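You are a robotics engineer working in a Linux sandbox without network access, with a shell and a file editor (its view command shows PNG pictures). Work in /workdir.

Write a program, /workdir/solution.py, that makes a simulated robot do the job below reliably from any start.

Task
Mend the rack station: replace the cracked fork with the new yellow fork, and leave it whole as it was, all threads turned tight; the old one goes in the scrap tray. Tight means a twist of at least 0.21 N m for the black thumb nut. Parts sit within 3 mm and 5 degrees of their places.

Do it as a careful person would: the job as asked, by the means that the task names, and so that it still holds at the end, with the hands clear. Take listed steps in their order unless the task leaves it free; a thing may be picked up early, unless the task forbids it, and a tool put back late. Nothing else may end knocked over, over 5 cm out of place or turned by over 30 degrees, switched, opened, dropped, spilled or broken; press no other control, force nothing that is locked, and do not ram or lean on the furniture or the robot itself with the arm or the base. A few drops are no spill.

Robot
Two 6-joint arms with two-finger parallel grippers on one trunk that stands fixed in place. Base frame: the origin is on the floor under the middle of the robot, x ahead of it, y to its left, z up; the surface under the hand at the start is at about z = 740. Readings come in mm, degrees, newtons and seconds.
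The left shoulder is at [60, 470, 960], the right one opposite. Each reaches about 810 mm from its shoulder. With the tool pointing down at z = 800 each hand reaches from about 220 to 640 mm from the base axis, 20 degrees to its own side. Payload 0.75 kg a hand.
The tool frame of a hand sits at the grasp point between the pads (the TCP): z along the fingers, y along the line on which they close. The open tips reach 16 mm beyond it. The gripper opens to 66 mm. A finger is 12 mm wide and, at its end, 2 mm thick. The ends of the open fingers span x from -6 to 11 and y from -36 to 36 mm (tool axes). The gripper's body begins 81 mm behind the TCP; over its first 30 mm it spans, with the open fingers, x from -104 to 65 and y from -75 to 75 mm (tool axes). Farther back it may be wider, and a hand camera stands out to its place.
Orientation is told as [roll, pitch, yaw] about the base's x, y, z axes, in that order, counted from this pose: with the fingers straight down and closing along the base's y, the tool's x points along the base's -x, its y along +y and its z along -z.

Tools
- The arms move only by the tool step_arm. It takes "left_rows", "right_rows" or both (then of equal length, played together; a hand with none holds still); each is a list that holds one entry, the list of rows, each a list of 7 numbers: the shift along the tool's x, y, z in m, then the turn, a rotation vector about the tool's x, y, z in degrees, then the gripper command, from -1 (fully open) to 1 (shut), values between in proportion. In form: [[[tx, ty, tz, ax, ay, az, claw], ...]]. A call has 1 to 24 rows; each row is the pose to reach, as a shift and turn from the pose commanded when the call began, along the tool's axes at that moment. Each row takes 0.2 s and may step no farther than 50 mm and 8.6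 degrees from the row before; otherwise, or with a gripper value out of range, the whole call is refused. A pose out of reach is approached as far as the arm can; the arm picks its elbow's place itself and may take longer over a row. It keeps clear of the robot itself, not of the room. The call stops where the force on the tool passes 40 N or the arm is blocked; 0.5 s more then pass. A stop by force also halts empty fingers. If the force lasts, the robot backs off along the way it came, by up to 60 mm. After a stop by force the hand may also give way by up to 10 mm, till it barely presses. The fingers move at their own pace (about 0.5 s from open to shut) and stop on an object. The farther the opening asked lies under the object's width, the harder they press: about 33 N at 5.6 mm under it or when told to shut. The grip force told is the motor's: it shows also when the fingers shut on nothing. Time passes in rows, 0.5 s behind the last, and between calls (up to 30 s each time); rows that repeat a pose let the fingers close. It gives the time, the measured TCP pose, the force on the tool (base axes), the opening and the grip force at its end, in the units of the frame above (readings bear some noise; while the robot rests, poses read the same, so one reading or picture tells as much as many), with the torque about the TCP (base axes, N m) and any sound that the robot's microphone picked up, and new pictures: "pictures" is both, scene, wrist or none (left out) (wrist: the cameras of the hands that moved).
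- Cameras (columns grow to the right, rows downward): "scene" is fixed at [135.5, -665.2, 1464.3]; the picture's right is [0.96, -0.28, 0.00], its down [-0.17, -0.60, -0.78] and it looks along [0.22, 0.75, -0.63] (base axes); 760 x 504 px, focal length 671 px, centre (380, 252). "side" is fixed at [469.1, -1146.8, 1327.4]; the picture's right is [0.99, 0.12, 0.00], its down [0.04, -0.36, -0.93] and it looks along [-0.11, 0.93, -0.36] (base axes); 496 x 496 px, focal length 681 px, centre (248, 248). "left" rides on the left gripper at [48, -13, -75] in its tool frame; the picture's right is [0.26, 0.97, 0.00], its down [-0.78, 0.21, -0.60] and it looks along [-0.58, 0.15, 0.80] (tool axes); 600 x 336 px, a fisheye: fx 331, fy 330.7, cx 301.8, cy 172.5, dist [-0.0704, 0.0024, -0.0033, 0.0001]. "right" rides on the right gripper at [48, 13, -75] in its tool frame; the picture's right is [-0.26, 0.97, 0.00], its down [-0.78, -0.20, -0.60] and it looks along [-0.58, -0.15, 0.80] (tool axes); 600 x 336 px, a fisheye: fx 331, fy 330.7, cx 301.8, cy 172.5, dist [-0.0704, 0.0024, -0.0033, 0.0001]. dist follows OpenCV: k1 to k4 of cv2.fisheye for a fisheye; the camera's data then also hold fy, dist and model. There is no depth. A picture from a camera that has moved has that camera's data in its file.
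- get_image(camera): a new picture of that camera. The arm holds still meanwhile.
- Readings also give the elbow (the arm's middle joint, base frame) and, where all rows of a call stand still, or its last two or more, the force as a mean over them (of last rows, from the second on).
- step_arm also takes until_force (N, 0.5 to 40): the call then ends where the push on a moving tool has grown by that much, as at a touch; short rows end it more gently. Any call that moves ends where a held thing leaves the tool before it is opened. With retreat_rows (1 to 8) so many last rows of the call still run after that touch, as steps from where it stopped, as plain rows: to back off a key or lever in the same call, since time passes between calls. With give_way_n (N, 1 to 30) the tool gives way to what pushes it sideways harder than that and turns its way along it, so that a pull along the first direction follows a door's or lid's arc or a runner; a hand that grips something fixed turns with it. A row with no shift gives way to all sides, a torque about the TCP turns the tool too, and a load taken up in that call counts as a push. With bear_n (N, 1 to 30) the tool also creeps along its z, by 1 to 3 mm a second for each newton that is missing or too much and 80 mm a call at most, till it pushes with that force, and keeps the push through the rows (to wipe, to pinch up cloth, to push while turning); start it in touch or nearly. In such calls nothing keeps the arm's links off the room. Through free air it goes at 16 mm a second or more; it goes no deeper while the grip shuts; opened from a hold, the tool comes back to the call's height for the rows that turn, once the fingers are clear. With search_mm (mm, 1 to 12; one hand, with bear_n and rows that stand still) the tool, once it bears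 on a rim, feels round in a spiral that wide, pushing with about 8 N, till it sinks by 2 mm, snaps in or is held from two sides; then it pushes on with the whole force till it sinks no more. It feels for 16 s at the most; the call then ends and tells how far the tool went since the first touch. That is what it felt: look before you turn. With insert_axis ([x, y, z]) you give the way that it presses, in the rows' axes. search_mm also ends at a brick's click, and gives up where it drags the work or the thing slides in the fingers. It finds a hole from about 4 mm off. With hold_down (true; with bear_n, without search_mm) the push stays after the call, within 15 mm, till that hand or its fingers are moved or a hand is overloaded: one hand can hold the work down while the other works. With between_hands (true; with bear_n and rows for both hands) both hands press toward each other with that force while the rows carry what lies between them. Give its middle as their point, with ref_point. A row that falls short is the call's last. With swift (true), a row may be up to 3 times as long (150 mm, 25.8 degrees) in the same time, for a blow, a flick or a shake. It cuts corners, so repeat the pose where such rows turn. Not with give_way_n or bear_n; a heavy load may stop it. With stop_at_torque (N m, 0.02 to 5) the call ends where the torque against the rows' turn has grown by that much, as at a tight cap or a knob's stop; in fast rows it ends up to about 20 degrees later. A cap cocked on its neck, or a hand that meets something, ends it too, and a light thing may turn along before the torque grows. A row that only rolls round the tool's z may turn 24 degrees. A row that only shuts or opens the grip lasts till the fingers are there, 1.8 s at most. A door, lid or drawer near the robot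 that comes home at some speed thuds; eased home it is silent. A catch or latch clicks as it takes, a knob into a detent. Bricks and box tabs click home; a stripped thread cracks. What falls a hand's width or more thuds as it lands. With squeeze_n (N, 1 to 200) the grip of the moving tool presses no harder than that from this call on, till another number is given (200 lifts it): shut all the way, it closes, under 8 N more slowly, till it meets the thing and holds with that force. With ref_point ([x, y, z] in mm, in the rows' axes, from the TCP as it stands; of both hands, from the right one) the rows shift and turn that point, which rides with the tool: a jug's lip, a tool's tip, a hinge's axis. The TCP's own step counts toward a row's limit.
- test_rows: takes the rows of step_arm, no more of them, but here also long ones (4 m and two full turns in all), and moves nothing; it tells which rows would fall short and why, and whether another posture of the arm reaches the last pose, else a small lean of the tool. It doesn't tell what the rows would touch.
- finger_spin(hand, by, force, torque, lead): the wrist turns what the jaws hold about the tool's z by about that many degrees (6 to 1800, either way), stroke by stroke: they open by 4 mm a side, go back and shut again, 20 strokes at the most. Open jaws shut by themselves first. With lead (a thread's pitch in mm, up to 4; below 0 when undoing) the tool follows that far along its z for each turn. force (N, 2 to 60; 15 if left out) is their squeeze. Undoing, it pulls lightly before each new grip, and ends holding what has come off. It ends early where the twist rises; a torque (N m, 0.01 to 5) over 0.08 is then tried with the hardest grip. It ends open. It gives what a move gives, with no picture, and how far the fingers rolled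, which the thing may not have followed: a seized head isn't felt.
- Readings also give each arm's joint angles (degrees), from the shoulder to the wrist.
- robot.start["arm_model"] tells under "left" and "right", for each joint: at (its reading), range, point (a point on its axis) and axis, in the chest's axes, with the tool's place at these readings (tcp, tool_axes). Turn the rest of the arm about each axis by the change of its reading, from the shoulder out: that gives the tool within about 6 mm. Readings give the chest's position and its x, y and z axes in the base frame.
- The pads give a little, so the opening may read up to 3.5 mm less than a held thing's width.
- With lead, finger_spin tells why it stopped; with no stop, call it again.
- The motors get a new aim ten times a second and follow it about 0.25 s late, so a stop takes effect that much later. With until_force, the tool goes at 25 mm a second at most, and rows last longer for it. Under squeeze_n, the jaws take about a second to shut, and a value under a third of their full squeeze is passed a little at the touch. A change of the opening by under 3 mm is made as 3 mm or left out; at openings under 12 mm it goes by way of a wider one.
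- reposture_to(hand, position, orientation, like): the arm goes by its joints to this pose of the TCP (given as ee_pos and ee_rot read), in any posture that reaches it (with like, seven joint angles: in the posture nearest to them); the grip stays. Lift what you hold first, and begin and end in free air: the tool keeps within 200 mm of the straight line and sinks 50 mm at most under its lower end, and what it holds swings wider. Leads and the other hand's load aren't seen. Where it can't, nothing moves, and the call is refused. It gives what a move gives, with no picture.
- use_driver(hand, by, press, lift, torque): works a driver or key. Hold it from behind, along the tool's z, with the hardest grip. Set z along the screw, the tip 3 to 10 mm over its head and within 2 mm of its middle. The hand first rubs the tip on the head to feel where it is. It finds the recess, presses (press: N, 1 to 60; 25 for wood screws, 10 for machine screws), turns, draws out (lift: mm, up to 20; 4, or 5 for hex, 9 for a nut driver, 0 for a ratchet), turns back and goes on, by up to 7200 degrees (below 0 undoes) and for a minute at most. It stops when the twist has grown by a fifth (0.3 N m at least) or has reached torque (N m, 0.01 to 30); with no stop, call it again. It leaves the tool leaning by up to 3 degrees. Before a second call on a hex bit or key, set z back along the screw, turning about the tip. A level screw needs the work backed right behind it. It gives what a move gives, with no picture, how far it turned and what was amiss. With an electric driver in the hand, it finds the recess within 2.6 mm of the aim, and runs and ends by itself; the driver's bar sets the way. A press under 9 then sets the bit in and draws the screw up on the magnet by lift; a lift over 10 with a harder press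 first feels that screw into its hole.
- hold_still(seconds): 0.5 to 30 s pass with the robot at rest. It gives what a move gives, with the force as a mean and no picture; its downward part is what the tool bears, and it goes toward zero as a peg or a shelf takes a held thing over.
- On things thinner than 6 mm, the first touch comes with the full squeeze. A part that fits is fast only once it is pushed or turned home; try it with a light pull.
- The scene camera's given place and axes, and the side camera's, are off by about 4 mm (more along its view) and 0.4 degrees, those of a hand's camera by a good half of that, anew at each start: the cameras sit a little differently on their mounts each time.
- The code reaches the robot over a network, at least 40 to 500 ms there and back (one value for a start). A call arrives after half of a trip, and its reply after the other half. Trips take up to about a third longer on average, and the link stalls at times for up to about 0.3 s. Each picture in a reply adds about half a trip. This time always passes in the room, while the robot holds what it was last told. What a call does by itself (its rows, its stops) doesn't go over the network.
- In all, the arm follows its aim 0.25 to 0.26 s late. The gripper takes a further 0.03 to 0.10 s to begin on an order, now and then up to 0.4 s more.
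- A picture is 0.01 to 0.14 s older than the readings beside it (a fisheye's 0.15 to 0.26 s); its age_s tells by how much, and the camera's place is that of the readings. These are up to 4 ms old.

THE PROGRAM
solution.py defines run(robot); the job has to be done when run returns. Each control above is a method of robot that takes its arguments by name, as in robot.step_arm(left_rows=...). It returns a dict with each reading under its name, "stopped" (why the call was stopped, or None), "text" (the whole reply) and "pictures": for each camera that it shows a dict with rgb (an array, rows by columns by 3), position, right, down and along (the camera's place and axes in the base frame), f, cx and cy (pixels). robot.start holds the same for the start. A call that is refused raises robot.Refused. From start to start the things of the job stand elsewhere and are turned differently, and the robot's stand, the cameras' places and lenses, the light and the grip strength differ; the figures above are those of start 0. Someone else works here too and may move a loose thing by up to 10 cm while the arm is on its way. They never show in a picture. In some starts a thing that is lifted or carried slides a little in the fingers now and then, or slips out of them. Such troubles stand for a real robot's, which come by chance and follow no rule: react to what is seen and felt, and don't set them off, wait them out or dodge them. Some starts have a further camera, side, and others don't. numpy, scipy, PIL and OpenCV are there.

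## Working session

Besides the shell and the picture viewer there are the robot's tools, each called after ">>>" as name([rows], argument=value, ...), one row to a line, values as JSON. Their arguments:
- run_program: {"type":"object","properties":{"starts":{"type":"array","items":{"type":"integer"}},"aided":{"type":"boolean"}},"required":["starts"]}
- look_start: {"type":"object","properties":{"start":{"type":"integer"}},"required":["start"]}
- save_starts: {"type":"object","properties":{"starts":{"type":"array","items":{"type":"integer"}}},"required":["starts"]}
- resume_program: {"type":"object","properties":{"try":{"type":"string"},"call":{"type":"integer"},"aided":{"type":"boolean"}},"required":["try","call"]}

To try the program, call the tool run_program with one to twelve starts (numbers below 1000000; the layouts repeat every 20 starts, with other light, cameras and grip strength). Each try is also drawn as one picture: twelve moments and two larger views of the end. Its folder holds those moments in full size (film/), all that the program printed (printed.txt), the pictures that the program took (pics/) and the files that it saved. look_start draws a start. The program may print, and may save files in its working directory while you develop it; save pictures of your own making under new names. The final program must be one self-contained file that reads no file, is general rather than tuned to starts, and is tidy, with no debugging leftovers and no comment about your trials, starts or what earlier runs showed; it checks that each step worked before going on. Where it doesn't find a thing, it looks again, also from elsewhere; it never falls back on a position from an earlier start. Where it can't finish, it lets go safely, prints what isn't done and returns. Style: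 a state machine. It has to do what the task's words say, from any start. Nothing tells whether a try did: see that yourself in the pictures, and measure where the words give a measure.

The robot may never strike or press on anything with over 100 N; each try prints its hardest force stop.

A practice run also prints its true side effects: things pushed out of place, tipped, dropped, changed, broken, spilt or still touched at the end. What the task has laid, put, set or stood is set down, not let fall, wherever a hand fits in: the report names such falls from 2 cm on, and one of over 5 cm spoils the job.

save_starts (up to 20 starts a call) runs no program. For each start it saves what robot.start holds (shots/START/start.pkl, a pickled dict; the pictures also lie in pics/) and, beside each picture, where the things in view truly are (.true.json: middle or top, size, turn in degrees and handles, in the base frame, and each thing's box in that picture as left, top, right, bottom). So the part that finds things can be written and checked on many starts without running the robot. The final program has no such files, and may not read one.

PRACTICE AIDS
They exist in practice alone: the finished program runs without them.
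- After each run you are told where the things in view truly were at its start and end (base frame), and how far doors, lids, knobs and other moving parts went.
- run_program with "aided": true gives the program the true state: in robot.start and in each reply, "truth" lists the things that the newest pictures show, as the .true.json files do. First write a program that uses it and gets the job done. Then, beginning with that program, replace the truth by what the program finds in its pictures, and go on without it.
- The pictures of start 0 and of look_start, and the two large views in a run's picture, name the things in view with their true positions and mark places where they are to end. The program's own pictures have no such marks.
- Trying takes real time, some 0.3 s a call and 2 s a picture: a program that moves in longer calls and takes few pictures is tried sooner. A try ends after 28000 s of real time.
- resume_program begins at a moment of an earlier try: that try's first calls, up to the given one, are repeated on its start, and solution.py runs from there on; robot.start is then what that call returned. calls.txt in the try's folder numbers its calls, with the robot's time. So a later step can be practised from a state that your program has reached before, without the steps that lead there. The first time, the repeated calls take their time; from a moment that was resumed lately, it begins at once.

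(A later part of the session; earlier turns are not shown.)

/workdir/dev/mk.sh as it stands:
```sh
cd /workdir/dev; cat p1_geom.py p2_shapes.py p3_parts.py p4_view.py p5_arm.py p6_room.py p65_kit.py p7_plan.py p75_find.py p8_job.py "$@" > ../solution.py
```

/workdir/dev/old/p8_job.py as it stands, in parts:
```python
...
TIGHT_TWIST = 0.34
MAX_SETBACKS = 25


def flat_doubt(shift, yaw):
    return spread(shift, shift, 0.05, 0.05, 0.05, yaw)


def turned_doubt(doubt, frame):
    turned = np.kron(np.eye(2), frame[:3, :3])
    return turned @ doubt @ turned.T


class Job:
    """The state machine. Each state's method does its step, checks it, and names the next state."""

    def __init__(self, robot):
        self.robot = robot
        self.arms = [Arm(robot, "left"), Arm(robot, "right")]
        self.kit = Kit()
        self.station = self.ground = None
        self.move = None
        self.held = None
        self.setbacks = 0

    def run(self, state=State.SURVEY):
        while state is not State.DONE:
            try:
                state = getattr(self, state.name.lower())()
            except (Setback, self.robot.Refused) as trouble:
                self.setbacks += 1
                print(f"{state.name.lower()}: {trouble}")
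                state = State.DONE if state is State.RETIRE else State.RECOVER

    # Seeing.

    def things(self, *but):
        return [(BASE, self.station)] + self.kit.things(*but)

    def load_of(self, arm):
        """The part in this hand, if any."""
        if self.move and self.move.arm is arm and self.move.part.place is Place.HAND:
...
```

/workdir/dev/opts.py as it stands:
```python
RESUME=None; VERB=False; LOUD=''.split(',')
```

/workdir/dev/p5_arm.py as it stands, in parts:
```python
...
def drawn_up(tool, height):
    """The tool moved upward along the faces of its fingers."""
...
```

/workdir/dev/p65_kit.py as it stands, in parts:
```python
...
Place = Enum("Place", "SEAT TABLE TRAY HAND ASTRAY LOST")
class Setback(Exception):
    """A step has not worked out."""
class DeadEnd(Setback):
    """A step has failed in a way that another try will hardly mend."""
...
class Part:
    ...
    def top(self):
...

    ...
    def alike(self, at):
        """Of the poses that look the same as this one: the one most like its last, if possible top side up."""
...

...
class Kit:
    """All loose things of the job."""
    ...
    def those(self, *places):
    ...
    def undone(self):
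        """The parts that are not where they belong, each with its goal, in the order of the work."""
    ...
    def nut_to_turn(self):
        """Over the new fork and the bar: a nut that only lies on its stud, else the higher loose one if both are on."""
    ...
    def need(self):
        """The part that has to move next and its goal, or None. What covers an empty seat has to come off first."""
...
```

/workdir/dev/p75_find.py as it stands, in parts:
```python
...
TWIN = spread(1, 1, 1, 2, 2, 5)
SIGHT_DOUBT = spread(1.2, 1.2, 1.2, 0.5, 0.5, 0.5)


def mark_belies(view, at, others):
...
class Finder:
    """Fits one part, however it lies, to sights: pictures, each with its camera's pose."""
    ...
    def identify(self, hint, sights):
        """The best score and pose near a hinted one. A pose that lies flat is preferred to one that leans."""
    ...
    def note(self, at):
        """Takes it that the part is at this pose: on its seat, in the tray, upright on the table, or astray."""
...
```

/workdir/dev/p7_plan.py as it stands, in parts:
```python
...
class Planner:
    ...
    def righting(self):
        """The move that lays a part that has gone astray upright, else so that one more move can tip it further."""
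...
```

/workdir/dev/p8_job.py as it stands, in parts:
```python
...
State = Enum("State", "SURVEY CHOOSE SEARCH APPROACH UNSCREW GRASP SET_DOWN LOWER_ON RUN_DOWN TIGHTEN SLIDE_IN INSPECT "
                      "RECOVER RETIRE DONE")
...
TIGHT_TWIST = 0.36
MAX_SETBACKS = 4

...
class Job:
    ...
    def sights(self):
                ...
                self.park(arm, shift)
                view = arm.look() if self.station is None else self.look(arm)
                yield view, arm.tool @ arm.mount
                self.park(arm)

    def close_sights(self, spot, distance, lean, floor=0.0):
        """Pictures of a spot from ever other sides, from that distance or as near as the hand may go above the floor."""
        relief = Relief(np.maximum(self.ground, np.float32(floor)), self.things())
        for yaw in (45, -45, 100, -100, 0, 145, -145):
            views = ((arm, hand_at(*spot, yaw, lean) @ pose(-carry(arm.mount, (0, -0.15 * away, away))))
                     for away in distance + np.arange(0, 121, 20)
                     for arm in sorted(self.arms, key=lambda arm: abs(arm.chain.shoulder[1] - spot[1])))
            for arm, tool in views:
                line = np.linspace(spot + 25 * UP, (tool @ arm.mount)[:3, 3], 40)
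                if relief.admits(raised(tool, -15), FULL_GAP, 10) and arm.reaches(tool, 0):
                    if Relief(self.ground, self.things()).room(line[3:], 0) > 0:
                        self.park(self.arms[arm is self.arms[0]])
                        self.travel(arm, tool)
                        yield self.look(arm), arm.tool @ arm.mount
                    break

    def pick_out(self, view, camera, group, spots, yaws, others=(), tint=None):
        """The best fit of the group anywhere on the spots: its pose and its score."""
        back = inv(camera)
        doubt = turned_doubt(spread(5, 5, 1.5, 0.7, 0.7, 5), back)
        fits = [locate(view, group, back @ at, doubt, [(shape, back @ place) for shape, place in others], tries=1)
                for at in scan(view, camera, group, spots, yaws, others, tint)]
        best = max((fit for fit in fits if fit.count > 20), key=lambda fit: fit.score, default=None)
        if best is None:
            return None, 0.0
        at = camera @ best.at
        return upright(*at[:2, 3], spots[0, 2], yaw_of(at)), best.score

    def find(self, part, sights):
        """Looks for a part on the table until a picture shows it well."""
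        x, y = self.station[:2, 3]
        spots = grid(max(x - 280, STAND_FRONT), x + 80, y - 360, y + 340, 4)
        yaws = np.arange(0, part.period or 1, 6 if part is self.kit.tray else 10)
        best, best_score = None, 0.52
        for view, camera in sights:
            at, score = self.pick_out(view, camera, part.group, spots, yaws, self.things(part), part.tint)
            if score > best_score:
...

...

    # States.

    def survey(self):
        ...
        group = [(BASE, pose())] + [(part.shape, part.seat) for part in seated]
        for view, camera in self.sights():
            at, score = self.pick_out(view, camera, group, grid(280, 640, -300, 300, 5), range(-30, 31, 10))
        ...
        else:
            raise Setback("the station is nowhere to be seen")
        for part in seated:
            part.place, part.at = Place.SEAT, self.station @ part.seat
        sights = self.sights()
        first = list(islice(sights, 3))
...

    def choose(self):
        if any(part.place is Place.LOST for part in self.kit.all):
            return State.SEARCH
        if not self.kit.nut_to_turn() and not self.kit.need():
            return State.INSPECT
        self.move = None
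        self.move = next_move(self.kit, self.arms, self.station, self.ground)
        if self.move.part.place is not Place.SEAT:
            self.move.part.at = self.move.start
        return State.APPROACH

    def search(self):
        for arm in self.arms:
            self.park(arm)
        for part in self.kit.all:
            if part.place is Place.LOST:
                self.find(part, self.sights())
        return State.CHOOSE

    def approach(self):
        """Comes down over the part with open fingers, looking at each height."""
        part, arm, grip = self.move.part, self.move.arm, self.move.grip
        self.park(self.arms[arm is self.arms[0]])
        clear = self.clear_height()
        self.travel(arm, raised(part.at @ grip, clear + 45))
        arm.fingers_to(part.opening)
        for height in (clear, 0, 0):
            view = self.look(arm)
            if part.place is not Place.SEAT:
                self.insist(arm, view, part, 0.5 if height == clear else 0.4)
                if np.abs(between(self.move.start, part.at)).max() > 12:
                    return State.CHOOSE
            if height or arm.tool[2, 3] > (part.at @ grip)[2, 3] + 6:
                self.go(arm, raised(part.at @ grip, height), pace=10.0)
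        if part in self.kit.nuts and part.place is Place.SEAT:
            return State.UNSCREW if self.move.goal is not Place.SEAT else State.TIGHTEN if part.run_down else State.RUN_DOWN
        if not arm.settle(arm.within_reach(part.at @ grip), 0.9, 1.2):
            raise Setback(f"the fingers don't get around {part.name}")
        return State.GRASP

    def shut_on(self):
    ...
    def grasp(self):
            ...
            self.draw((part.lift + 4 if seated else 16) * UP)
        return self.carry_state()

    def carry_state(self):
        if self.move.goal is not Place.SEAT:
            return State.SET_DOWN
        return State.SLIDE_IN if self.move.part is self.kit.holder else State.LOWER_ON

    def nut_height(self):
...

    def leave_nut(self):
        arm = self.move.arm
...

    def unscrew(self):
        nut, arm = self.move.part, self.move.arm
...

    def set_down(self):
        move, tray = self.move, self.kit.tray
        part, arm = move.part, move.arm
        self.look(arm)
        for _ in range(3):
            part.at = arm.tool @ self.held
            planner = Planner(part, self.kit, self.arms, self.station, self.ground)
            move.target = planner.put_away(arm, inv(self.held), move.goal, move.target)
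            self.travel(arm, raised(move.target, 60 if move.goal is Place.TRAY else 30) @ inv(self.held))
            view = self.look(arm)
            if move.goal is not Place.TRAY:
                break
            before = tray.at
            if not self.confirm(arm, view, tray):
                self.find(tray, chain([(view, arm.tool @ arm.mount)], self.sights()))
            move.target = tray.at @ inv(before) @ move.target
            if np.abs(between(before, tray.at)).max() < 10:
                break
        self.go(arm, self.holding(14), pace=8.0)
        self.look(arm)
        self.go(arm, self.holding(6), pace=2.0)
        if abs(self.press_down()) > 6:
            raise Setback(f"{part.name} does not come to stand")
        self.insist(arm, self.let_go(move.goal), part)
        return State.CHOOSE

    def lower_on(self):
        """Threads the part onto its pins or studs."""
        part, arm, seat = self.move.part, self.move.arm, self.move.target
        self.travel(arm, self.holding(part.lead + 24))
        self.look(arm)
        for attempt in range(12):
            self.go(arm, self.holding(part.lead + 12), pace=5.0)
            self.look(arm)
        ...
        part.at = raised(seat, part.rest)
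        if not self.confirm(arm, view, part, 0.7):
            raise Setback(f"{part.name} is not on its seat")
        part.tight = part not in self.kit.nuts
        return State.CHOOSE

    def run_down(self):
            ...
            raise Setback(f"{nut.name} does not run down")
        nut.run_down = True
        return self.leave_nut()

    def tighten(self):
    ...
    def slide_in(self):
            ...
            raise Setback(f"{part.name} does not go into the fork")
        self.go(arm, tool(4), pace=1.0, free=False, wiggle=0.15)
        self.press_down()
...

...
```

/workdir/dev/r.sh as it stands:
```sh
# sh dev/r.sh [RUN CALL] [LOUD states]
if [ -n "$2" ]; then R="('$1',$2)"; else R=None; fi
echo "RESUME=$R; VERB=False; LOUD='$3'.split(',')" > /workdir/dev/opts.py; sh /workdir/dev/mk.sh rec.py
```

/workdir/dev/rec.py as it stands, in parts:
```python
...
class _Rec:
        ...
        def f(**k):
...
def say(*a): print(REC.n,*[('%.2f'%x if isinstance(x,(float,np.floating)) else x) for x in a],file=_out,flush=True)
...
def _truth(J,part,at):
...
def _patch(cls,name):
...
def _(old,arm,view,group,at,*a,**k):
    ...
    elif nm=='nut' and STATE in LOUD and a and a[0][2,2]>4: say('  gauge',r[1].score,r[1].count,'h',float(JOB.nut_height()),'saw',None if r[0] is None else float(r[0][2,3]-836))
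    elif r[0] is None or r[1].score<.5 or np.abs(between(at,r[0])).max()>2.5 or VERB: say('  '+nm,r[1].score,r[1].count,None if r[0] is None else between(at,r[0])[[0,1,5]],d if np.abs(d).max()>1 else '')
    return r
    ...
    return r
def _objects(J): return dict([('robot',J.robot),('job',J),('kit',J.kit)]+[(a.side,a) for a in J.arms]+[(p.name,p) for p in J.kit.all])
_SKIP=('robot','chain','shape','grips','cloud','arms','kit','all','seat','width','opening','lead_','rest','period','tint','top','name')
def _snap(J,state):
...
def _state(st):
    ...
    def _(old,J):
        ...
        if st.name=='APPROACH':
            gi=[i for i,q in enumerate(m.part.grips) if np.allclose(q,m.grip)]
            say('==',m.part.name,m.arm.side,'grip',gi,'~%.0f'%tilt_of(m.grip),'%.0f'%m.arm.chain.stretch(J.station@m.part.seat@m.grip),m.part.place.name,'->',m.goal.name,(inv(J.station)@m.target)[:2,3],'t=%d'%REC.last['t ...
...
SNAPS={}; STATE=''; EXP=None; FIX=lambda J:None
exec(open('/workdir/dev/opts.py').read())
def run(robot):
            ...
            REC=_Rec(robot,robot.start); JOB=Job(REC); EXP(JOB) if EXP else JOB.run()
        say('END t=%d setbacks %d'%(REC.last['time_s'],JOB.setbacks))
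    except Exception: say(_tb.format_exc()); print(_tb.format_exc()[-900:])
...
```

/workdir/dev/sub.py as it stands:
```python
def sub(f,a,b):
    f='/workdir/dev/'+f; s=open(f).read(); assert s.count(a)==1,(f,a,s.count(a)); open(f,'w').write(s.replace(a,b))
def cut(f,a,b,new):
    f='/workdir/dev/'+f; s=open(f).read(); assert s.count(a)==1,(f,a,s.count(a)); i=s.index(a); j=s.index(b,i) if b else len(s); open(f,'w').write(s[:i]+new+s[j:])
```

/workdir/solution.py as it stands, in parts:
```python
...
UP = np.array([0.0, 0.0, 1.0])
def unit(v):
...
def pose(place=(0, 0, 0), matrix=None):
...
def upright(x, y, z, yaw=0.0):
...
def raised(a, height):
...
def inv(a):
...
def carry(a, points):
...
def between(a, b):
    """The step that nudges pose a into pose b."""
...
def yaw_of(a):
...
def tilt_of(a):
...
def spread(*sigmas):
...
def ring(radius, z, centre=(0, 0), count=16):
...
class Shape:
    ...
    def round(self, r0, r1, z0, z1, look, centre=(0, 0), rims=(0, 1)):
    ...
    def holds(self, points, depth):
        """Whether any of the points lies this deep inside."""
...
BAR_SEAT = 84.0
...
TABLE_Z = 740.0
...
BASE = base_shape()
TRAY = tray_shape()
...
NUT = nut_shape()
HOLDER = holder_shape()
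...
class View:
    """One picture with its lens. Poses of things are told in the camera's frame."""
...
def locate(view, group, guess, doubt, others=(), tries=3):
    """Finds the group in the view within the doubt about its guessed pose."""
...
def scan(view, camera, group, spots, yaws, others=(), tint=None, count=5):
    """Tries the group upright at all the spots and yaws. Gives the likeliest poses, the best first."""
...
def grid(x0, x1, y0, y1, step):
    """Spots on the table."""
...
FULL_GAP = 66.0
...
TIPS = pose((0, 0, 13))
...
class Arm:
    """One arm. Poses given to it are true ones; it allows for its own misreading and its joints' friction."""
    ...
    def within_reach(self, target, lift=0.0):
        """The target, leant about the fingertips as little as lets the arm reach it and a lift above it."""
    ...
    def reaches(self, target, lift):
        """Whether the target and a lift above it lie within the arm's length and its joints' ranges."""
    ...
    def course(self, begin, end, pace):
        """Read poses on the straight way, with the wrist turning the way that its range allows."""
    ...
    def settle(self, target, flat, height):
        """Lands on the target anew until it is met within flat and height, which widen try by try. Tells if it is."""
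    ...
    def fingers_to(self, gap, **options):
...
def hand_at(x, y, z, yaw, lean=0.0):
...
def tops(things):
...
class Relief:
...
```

```bash
cd /workdir
python - <<'EOF'
exec(open('/workdir/dev/sub.py').read())
F='p8_job.py'
cut(F,'MAX_SETBACKS = 4','    # States.','''MAX_SETBACKS = 25
DEAD_END_SETBACKS = 9
WIDE_LOOK = dict(distance=260, lean=0)
NEAR_LOOK = dict(distance=180, lean=28)


def flat_doubt(shift, yaw):
    return spread(shift, shift, 0.05, 0.05, 0.05, yaw)


class Job:
    """The state machine. Each state's method does its step, checks it, and names the next state."""

    def __init__(self, robot):
        self.robot = robot
        self.arms = [Arm(robot, "left"), Arm(robot, "right")]
        self.kit = Kit()
        self.station = None
        self.ground = UNSEEN_GROUND
        self.move = None
        self.held = None
        self.setbacks = 0

    def run(self, state=State.SURVEY):
        while state is not State.DONE:
            try:
                state = getattr(self, state.name.lower())()
            except (Setback, self.robot.Refused, np.linalg.LinAlgError) as trouble:
                print(f"{state.name.lower()}: {trouble}")
                self.setbacks += DEAD_END_SETBACKS if isinstance(trouble, DeadEnd) else 1
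                state = State.DONE if state is State.RETIRE else State.RECOVER

    # Seeing.

    def things(self, *but):
        return [] if self.station is None else [(BASE, self.station)] + self.kit.things(*but)

    def relief(self):
        """The heights to keep above. A lost part may stand anywhere on the table, or where it last was."""
        lost = [part for part in self.kit.those(Place.LOST) if part.at is not None]
        floor = TABLE_Z + max((part.top + 8 for part in lost), default=0)
        return Relief(np.maximum(self.ground, np.float32(floor)), self.things() + [(part.shape, part.at) for part in lost])

    def load_of(self, arm):
        """The part in this hand, if any."""
        if self.move and self.move.arm is arm and self.move.part.place is Place.HAND:
            return self.move.part
        return None

    def look(self, arm):
        """Takes a hand's picture, checks how its load sits, and takes its bearings on the station."""
        view = arm.look()
        load = self.load_of(arm)
        if load:
            self.watch_load(arm, view, load)
            view.blockers.append((load.shape, inv(arm.mount) @ self.held))
        if self.station is not None:
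            firm = [part for part in self.kit.those(Place.SEAT) if part.tight]
            group = [(BASE, pose())] + [(part.shape, inv(self.station) @ part.at) for part in firm]
            arm.sight(view, group, self.station, others=self.kit.things(*firm), least=0.4)
        return view

    def watch_load(self, arm, view, load):
        """Follows a part that slides in the fingers; the holder may also roll between them."""
        pivot = inv(self.held) @ TIPS
        group, guess = [(load.shape, inv(pivot))], inv(arm.mount) @ TIPS
        roll = np.r_[0, 0, 0, pivot[2, :3]] * (2.0 if load.shape is HOLDER else 0.0)
        others = seen_from(arm.camera, self.things())
        still, slid = (locate(view, group, guess, turned_doubt(spread(*sigmas) + np.outer(roll, roll), guess), others)
                       for sigmas in ((0.3, 0.3, 0.3, 0.3, 0.5, 0.3), (3.5, 0.6, 3.5, 1, 6, 1)))
        fit = slid if slid.score > still.score + 0.06 else still
        if fit.score > 0.42:
            self.held = arm.mount @ fit.at @ inv(pivot)

    def confirm(self, arm, view, part, shift=6.0, least=0.5):
        """Measures anew where a part is that no hand holds. Tells whether it is there."""
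        doubt = flat_doubt(shift, 0.05 if not part.period else 3.0 if part.shape is HOLDER else shift)
        if part.place is Place.ASTRAY:
            doubt = spread(*[shift / 2] * 6)
        centring = pose(part.shape.middle)
        at, _ = arm.sight(view, [(part.shape, inv(centring))], part.at @ centring, doubt, self.things(part), least)
        if at is not None:
            part.at = at @ inv(centring)
        return at is not None

    def is_missing(self, part, sights, least=0.5):
        """Whether a part ought to show well in one of the sights, and shows in none."""
        fits = [locate(view, part.group, inv(camera) @ part.at, turned_doubt(PLACE_DOUBT, inv(camera)),
                       seen_from(camera, self.things(part))) for view, camera in sights]
        return max((fit.score for fit in fits if fit.count >= 25), default=1) < least

    def review(self, sights):
        """Gives up for lost the parts that are missing in these sights."""
        for part in self.kit.those(Place.SEAT, Place.TABLE, Place.TRAY, Place.ASTRAY):
            if self.is_missing(part, sights):
                part.place = Place.LOST

    @staticmethod
    def lose(part, what):
        part.place = Place.LOST
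        raise Setback(f"{part.name} {what}")

    def far_sights(self):
        """Pictures of the whole table from ever more places, each with its camera's pose."""
        view = View(self.robot.get_image(camera="scene")["pictures"]["scene"])
        yield view, view.told
        for shift in ((0, 0, 0), (70, -110, -30), (40, 60, -50)):
            for arm in self.arms:
                self.park(arm, shift)
                yield self.look(arm), arm.camera
                self.park(arm)

    def close_sights(self, spot, count, distance, lean):
        """Pictures of a spot from the sides that show most of it, from that distance or as near as a hand may go."""
        relief, around = self.relief(), spot + np.r_[ring(18, 0, count=8), ring(9, 6, count=4)]
        arms = sorted(self.arms, key=lambda arm: abs(arm.chain.shoulder[1] - spot[1]))
        stands = []
        for yaw in (45, -45, 100, -100, 0, 145, -145):
            for away, arm in product(distance + np.arange(0, 121, 20), arms):
                tool = hand_at(*spot, yaw, lean) @ pose(-carry(arm.mount, (0, -0.15 * away, away)))
                if relief.admits(raised(tool, -15), FULL_GAP, 10) and arm.reaches(tool, 0):
                    camera = tool @ arm.mount
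                    shown = unhidden(carry(inv(camera), around), seen_from(camera, self.things())).mean()
                    stands.append((away / 400 - shown, arm, tool))
                    break
        for _, arm, tool in sorted(stands, key=lambda stand: stand[0])[:count]:
            self.park(self.other(arm))
            self.travel(arm, tool)
            yield self.look(arm), arm.camera

    def sweep(self, spot):
        """Sights of the table: around this spot, then of all of it from afar, then piece by piece."""
        spot = np.r_[spot[:2], TABLE_Z + 20]
        yield from self.close_sights(spot, 2, **WIDE_LOOK)
        for arm in self.arms:
            self.park(arm)
        yield from islice(self.far_sights(), 3)
        pieces = carry(self.station, sheet(-160, 50, -260, 220, 20, 170))
        for piece in sorted(pieces, key=lambda piece: np.linalg.norm(piece - spot)):
            yield from self.close_sights(piece, 1, **WIDE_LOOK)

    def pick_out(self, view, camera, group, spots, yaws, others=(), tint=None):
        """The best fit of the group, upright anywhere on the spots: its pose and its score."""
        back = inv(camera)
        doubt = turned_doubt(spread(5, 5, 1.5, 0.7, 0.7, 5), back)
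        fits = [locate(view, group, back @ at, doubt, seen_from(camera, others), tries=1)
                for at in scan(view, camera, group, spots, yaws, others, tint)]
        best = max((fit for fit in fits if fit.count > 20), key=lambda fit: fit.score, default=None)
        if best is None:
            return None, 0.0
        at = camera @ best.at
        return upright(*at[:2, 3], TABLE_Z, yaw_of(at)), best.score

    def find(self, part, sights):
        """Looks for a part that stands on the table until a picture shows it well."""
        x, y = self.station[:2, 3]
        spots = grid(max(x - 280, STAND_FRONT), x + 80, y - 360, y + 340, 4)
        yaws = np.arange(0, part.period, 6 if part.shape is TRAY else 10)
        best, best_score = None, 0.52
        for view, camera in sights:
            at, score = self.pick_out(view, camera, part.group, spots, yaws, self.things(part), part.tint)
            if score > best_score:
                best, best_score = at, score
            if best_score > 0.68:
                break
        if best is None:
            raise DeadEnd(f"{part.name} is nowhere to be seen")
        part.place, part.at = Place.TABLE, part.alike(best)

    # Moving.

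    def other(self, arm):
        return self.arms[arm is self.arms[0]]

    def go(self, arm, target, **options):
        reply = arm.go(target, **options)
        load = self.load_of(arm)
        if load and abs(arm.gap - self.move.width) > 5:
            load.at = arm.tool @ self.held
            self.lose(load, "has left the hand")
        if reply["stopped"]:
            raise Setback(f"the {arm.side} arm was stopped")

    def travel(self, arm, target):
        """Goes to the target over everything in the way. A load is carried slowly, and no higher than it has to be."""
        load, target = self.load_of(arm), arm.within_reach(target)
        line = [arm.tool, *arm.course(arm.tool, target, 12.0)[:-4], target]
        heights = np.array([tool[2, 3] for tool in line])
        levels = np.full(len(line), heights.min()) if load else heights
        relief = self.relief()
        points = np.r_[HAND_BODY, finger_points(arm.gap), carry(self.held, load.cloud) if load else np.zeros((0, 3))]
        for _ in range(2):
            tools = [arm.within_reach(raised(tool, rise)) for tool, rise in zip(line, levels - heights)]
            needed = [tool[2, 3] + 14 - relief.room(carry(tool, points), 16) for tool in tools]
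            levels = np.maximum(levels, 4 * np.ceil(maximum_filter1d(needed, 3) / 4))
        levels = np.minimum(np.maximum.accumulate(levels), np.maximum.accumulate(levels[::-1])[::-1])
        bends = np.flatnonzero(np.r_[True, np.abs(np.diff(levels, 2)) > 0.5, True])
        for stop in [raised(line[k], levels[k] - heights[k]) for k in bends] + [target]:
            if np.abs(between(arm.tool, arm.within_reach(stop))).max() > 4:
                self.go(arm, stop, pace=12.0 if load else 30.0)

    def park(self, arm, shift=(0, 0, 0)):
        """Takes a hand up and out to its own side, from where its camera overlooks the table."""
        side = 1 if arm.side == "left" else -1
        x, y, z = np.array([230, 330, 1030]) + shift
        middle = (450, 0) if self.station is None else self.station[:2, 3] - (60, 0)
        self.travel(arm, hand_at(x, side * y, z, np.degrees(np.arctan2(middle[1] - side * y, middle[0] - x))))

    def draw(self, shift, steps=1):
        """Draws the held part straight out by this shift, and on while the soft arm lags far behind."""
        part, arm = self.move.part, self.move.arm
        begin, length = arm.tool, np.linalg.norm(shift)
        for share in chain(np.arange(1, steps + 1) / steps, 1 + np.array([4, 8, 12]) / length):
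            self.go(arm, pose(share * shift) @ begin, pace=4.0, free=False)
            if between(begin, arm.tool)[:3] @ unit(shift) > length - 7:
                return
        self.go(arm, begin, pace=4.0, free=False)
        self.lose(part, "does not come free")

    def way_out_of_fork(self):
        """If the hand holds the holder between a fork's prongs: the shift that takes it out."""
        part = self.move.part
        x, y, z = (inv(self.station @ part.seat) @ self.move.arm.tool @ self.held)[:3, 3]
        if part.shape is HOLDER and -50 < x < 10 and abs(y) < 12 and abs(z) < 10:
            return self.station[:3, :3] @ (-70 - x, 0, 1.5)
        return None

    def holding(self, height):
        """The tool's pose that has the held part this far above its target."""
        return raised(self.move.target, height) @ inv(self.held)

    def off_target(self):
        """The step from its target to where the held part is."""
        return between(self.move.target, self.move.arm.tool @ self.held)

    def press_down(self, rest=0.0, wiggle=0.0):
        """Lowers the held part until the hand lags behind because it stands. Gives its height there."""
        for height in rest - np.array([2.5, 5, 7.5, 10, 13]):
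            self.go(self.move.arm, self.holding(height), pace=1.2, free=False, wiggle=wiggle)
            stands = self.off_target()[2]
            if stands - height > 3 and (stands < rest + 2.5 or stands - height > 10):
                break
        return stands

    def let_go(self, place):
        """Opens the hand and draws it up clear of the part. Gives a picture from there."""
        move, part = self.move, self.move.part
        at = move.arm.tool @ self.held
        floor = move.target[2, 3] + (part.rest if place is Place.SEAT else 0)
        part.at = at if place is Place.LOST else upright(*at[:2, 3], floor, yaw_of(at))
        part.place = place
        self.withdraw()
        return self.look(move.arm)

    def withdraw(self):
        arm = self.move.arm
        arm.fingers_to(self.move.opening)
        self.go(arm, drawn_up(arm.tool, self.clear_height() + 10), pace=15.0, free=False)

    def clear_height(self):
        """How far over its grip the fingertips are clear of the part's top."""
        part = self.move.part
        return carry(part.at, part.cloud)[:, 2].max() + 26 - (part.at @ self.move.grip)[2, 3]

''')
sub(F,'for view, camera in self.sights():','for view, camera in self.far_sights():')
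sub(F,'raise Setback("the station is nowhere to be seen")','raise DeadEnd("the station is nowhere to be seen")')
sub(F,'sights = self.sights()','sights = self.far_sights()')
cut(F,'    def choose(self):','    def carry_state','''    def choose(self):
        kit, self.move = self.kit, None
        if self.setbacks > MAX_SETBACKS:
            return State.RETIRE
        if self.ground is UNSEEN_GROUND:
            return State.SURVEY
        if kit.those(Place.LOST):
            return State.SEARCH
        if not kit.nut_to_turn() and not kit.need():
            return State.INSPECT
        self.move = next_move(kit, self.arms, self.station, self.ground)
        if self.move.part.place is not Place.SEAT:
            self.move.part.at = self.move.start
        return State.APPROACH

    def search(self):
        """Finds a lost part again, wherever and however it lies, unless the first looks show that more is amiss."""
        lost = self.kit.those(Place.LOST)
        for arm in self.arms:
            self.park(arm)
        if self.kit.tray in lost:
            self.find(self.kit.tray, self.far_sights())
            return State.CHOOSE
        part, last = lost[0], lost[0].at
        sweep = self.sweep(part.middle())
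        first = list(islice(sweep, 2))
        self.review(first)
        if self.kit.those(Place.LOST) != lost:
            return State.CHOOSE
        finder = Finder(part, self.kit, self.station)
        sights, tried, best, best_score = [], [], None, 0.45
        for sight in chain(first, sweep):
            sights.append(sight)
            hint = finder.hint(sights, last, tried)
            if hint is not None:
                part.at = hint
                tried.append(part.middle())
                score, at = finder.identify(hint, list(self.close_sights(part.middle(), 3, **NEAR_LOOK)))
                if score > best_score:
                    best, best_score = at, score
                part.at = last
            if best_score > 0.62 or best is not None and len(sights) > 4 or len(tried) > 5:
                break
        if best is None:
            raise DeadEnd(f"{part.name} is nowhere to be seen")
        finder.note(best)
        return State.CHOOSE

    def approach(self):
        """Comes down over the part with open fingers, looking at each height."""
        part, arm, grip = self.move.part, self.move.arm, self.move.grip
        self.park(self.other(arm))
        clear = self.clear_height()
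        self.travel(arm, drawn_up(part.at @ grip, clear + 45))
        arm.fingers_to(self.move.opening)
        for height in (clear, 0, 0):
            view = self.look(arm)
            if part.place is Place.SEAT:
                if height and self.is_missing(part, [(view, arm.camera)], 0.4):
                    self.lose(part, "is not on its seat")
            elif not self.confirm(arm, view, part, least=0.5 if height else 0.4):
                self.lose(part, "is not where it was")
            elif np.abs(between(self.move.start, part.at)).max() > 12:
                return State.CHOOSE
            if height or arm.tool[2, 3] > (part.at @ grip)[2, 3] + 6:
                self.go(arm, drawn_up(part.at @ grip, height), pace=10.0)
        if part.shape is NUT and part.place is Place.SEAT:
            if self.move.goal is not Place.SEAT:
                return State.UNSCREW
            return State.TIGHTEN if part.run_down else State.RUN_DOWN
        if not arm.settle(arm.within_reach(part.at @ grip), 0.9, 1.2):
            raise Setback(f"the fingers don't get around {part.name}")
        return State.GRASP

    def shut_on(self):
        self.move.arm.fingers_to(0)
        if abs(self.move.arm.gap - self.move.width) > 3.5:
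            self.lose(self.move.part, "is not between the fingers")

    def grasp(self):
        part, arm = self.move.part, self.move.arm
        self.shut_on()
        self.confirm(arm, self.look(arm), part, {Place.SEAT: 0.5, Place.TABLE: 1.5, Place.ASTRAY: 4.0}[part.place], 0.4)
        self.held = inv(arm.tool) @ part.at
        rise = 16 if part.place is Place.TABLE else max(part.lift + 4, 16)
        part.place, sideways = Place.HAND, self.way_out_of_fork()
        if sideways is None:
            self.draw(rise * UP)
        else:
            self.draw(sideways, 8)
        return self.carry_state()

''')
sub(F,'''        return self.carry_state()

    def carry_state(self):
        if self.move.goal is not Place.SEAT:
            return State.SET_DOWN
        return State.SLIDE_IN if self.move.part is self.kit.holder else State.LOWER_ON
''','''        if self.move.goal is not Place.SEAT:
            return State.SET_DOWN
        return State.SLIDE_IN if part.shape is HOLDER else State.LOWER_ON
''')
cut(F,'    def leave_nut(self):','    def unscrew','')
s=open('/workdir/dev/'+F).read()
s=s.replace('''        nut.run_down = True
        return self.leave_nut()''','''        nut.run_down = True
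        self.withdraw()
        return State.CHOOSE''').replace('''                    return self.leave_nut()''','''                    self.withdraw()
                    return State.CHOOSE''')
open('/workdir/dev/'+F,'w').write(s)
cut(F,'    def set_down(self):','    def lower_on','''    def set_down(self):
        """Carries the held part to its spot on the table or in the tray, and lets go of it once it stands."""
        move, tray = self.move, self.kit.tray
        part, arm = move.part, move.arm
        self.look(arm)
        for _ in range(3):
            part.at = arm.tool @ self.held
            move.target = Planner(part, self.kit, self.arms, self.station, self.ground).put_away(move, inv(self.held))
            self.travel(arm, self.holding(50 if move.goal is Place.TRAY else 30))
            view = self.look(arm)
            if move.goal is not Place.TRAY:
                break
            before = tray.at
            if not self.confirm(arm, view, tray):
                self.find(tray, chain([(view, arm.camera)], self.far_sights()))
            move.target = tray.at @ inv(before) @ move.target
            if np.abs(between(before, tray.at)).max() < 10:
                break
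        self.go(arm, self.holding(14), pace=8.0)
        self.look(arm)
        self.go(arm, self.holding(6), pace=2.0)
        if not -10 < self.press_down() < 6:
            if move.goal is Place.TABLE:
                self.ground = np.maximum(self.ground, tops([(part.shape, move.target)]))
            raise Setback(f"{part.name} does not come to stand")
        if move.lay is not None:
            self.setbacks += 1
            self.let_go(Place.LOST)
        elif not self.confirm(arm, self.let_go(move.goal), part):
            self.lose(part, "is not where it was put")
        return State.CHOOSE

''')
sub(F,'''        if not self.confirm(arm, view, part, 0.7):
            raise Setback(f"{part.name} is not on its seat")
        part.tight = part not in self.kit.nuts
''','''        if not self.confirm(arm, view, part, 0.7):
            self.lose(part, "is not on its seat")
        part.tight = part.shape is not NUT
''')
cut(F,'''        self.go(arm, tool(4), pace=1.0''',None,'''        self.look(arm)
        self.go(arm, tool(4), pace=1.0, free=False, wiggle=0.15)
        self.press_down()
        part.tight = False
        seen = self.confirm(arm, self.let_go(Place.SEAT), part, 2.0)
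        off = between(seat, part.at)
        if not seen or np.linalg.norm(off[:2]) > 2.5 or abs(off[5]) > 4:
            self.lose(part, "is not on its seat")
        part.tight = True
        return State.CHOOSE

    def inspect(self):
        """Looks over the finished work."""
        spots = carry(self.station, (-30, 0, BAR_SEAT)), self.kit.old_fork.middle() + 10 * UP
        self.review([*self.close_sights(spots[0], 2, **WIDE_LOOK), *self.close_sights(spots[1], 1, **WIDE_LOOK)])
        if self.kit.those(Place.LOST):
            raise Setback("a part is not where it was put")
        return State.RETIRE

    def recover(self):
        """Draws the hand back from where things went wrong. What it holds is put down, to be taken anew."""
        move = self.move
        if self.setbacks > MAX_SETBACKS + 2:
            return State.RETIRE
        if move is None:
            return State.CHOOSE
        part, arm = move.part, move.arm
        part.failures += 1
        if part.place is not Place.HAND:
            arm.fingers_to(move.opening)
            self.go(arm, drawn_up(arm.tool, 50), pace=10.0, free=False)
            return State.CHOOSE
        sideways = self.way_out_of_fork()
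        if sideways is not None:
            self.go(arm, pose(sideways) @ arm.tool, pace=4.0, free=False)
        self.go(arm, raised(arm.tool, 40), pace=4.0, free=False)
        if move.goal is Place.SEAT or move.goal is Place.TRAY and part.failures > 2:
            move.goal = Place.TABLE
        return State.SET_DOWN

    def retire(self):
        """Tells what is left undone, lets down what is still held, and takes the hands clear."""
        for part, goal in self.kit.undone():
            print(f"not done: {part.name} is not {'in the scrap tray' if goal is Place.TRAY else 'on its seat'}")
        for nut in self.kit.nuts:
            if not nut.tight:
                print(f"not done: {nut.name} is not tight")
        if self.move:
            part, arm = self.move.part, self.move.arm
            if part.place is Place.HAND:
                fall = self.relief().room(carry(arm.tool @ self.held, part.cloud), 0)
                arm.go(raised(arm.tool, -max(fall, 0)), pace=4.0, free=False)
                part.place, part.at = Place.LOST, arm.tool @ self.held
            arm.fingers_to(self.move.opening)
        for arm in self.arms:
            self.park(arm)
        return State.DONE


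def run(robot):
    Job(robot).run()
''')
sub('p75_find.py','SIGHT_DOUBT = spread(1.2, 1.2, 1.2, 0.5, 0.5, 0.5)\n','SIGHT_DOUBT = spread(1.2, 1.2, 1.2, 0.5, 0.5, 0.5)\nPLACE_DOUBT = spread(2.5, 2.5, 1.5, 0.6, 0.6, 1.5)\n')
# dev wrapper
sub('rec.py',"_SKIP=('robot','chain','shape','grips','cloud','arms','kit','all','seat','width','opening','lead_','rest','period','tint','top','name')","_SKIP=('robot','chain','shape','grips','cloud','arms','kit','all','seat','width','opening','lead_','rest','period','tint','top','name','pinches','lies','lays','sames','twins')")
sub('rec.py',"def _objects(J):","""@_patch(Job,'is_missing')
def _(old,J,part,sights,least=.5):
    fits=[locate(v,part.group,inv(c)@part.at,turned_doubt(PLACE_DOUBT,inv(c)),seen_from(c,J.things(part))) for v,c in sights]
    sc=[f.score for f in fits if f.count>=25]; r=old(J,part,sights,least)
    if sc and (max(sc)<least+.12 or STATE in LOUD): say('  shows',part.name,['%.2f/%d'%(f.score,f.count) for f in fits],'MISSING' if r else '')
    return r
def _tip(at): return round(float(np.degrees(np.arccos(np.clip(at[2,2],-1,1)))))
@_patch(Finder,'hint')
def _(old,F,sights,*a):
    t0=_time.process_time(); r=old(F,sights,*a); say('  hint',len(sights),None if r is None else (carry(inv(F.station),F.part.middle(r)).astype(int),_tip(r)),'%.0fs'%(_time.process_time()-t0)); return r
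@_patch(Finder,'identify')
def _(old,F,hint,sights):
    t0=_time.process_time(); r=old(F,hint,sights); say('  ident',len(sights),float(r[0]),carry(inv(F.station),F.part.middle(r[1])).astype(int),'tip',_tip(r[1]),_truth(JOB,F.part,r[1]),'%.0fs'%(_time.process_time()-t0)); return r
@_patch(Finder,'note')
def _(old,F,at):
    old(F,at); say('  FOUND',F.part.name,F.part.place.name)
def _objects(J):""")
sub('rec.py',"""gi=[i for i,q in enumerate(m.part.grips) if np.allclose(q,m.grip)]""","""gi=[i for i,q in enumerate(m.part.grips) if np.allclose(q,m.grip)] if m.lay is None else 'lay %d leans %.0f %.0f'%(m.lay,tilt_of(m.start@m.grip),tilt_of(m.target@m.grip))""")
sub('rec.py',"""    elif r[0] is None or r[1].score<.5""","""    elif r[0] is None or r[1].score<.52""")
sub('rec.py',"""        say('END t=%d setbacks %d'%(REC.last['time_s'],JOB.setbacks))""","""        say('END t=%d setbacks %d'%(REC.last['time_s'],JOB.setbacks),[p.name for p,g in JOB.kit.undone()] or '')""")
EOF
grep -n "insist\|check_load\|self.sights\|leave_nut" dev/p8_job.py dev/rec.py; sh dev/r.sh "" "" INSPECT && python -c "import ast;ast.parse(open('solution.py').read())" && python -m pyflakes solution.py 2>&1 | head; cat dev/o.sh dev/ev.sh dev/dr.sh
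```

```text
python3.13: No module named pyflakes
sed 's/  */ /g; s/\.0,/,/g; s/\.0\]/]/g; s/\[ /[/g; s/ \]/]/g; s/(the readings.*//; s/the force on the tool passed its limit/FORCE/' /workdir/runs/$1*/out.txt | cut -c1-${2:-170}
# sh dev/ev.sh RUN_startS [before] [after] : lines round setbacks
sh /workdir/dev/o.sh $1 | grep -B${2:-3} -A${3:-6} SETBACK
for d in runs/$1_start*; do echo "# $d"; grep -E "DROP|RESULT|Trace|Error|!" $d/out.txt | sed -e "s/, 'scrap tray[^']*'//; s/'yellow fork [^']* 7\] yaw [-0-9]* tilt 0',\? \?//; s/black thumb //g; s/empty tool //g; s/  */ /g; s/RESULT the [a-z ]* from \[[^]]*\]/->/" | cut -c1-220; done
```

```bash
cd /workdir && python - <<'EOF'
exec(open('/workdir/dev/sub.py').read())
sub('p8_job.py','''        if move.goal is Place.SEAT or move.goal is Place.TRAY and part.failures > 2:
            move.goal = Place.TABLE
''','''        move.goal, move.target = Place.TABLE, move.start
''')
EOF
sh dev/r.sh "" "" INSPECT; cat dev/opts.py
```

```text
RESUME=None; VERB=False; LOUD='INSPECT'.split(',')
```

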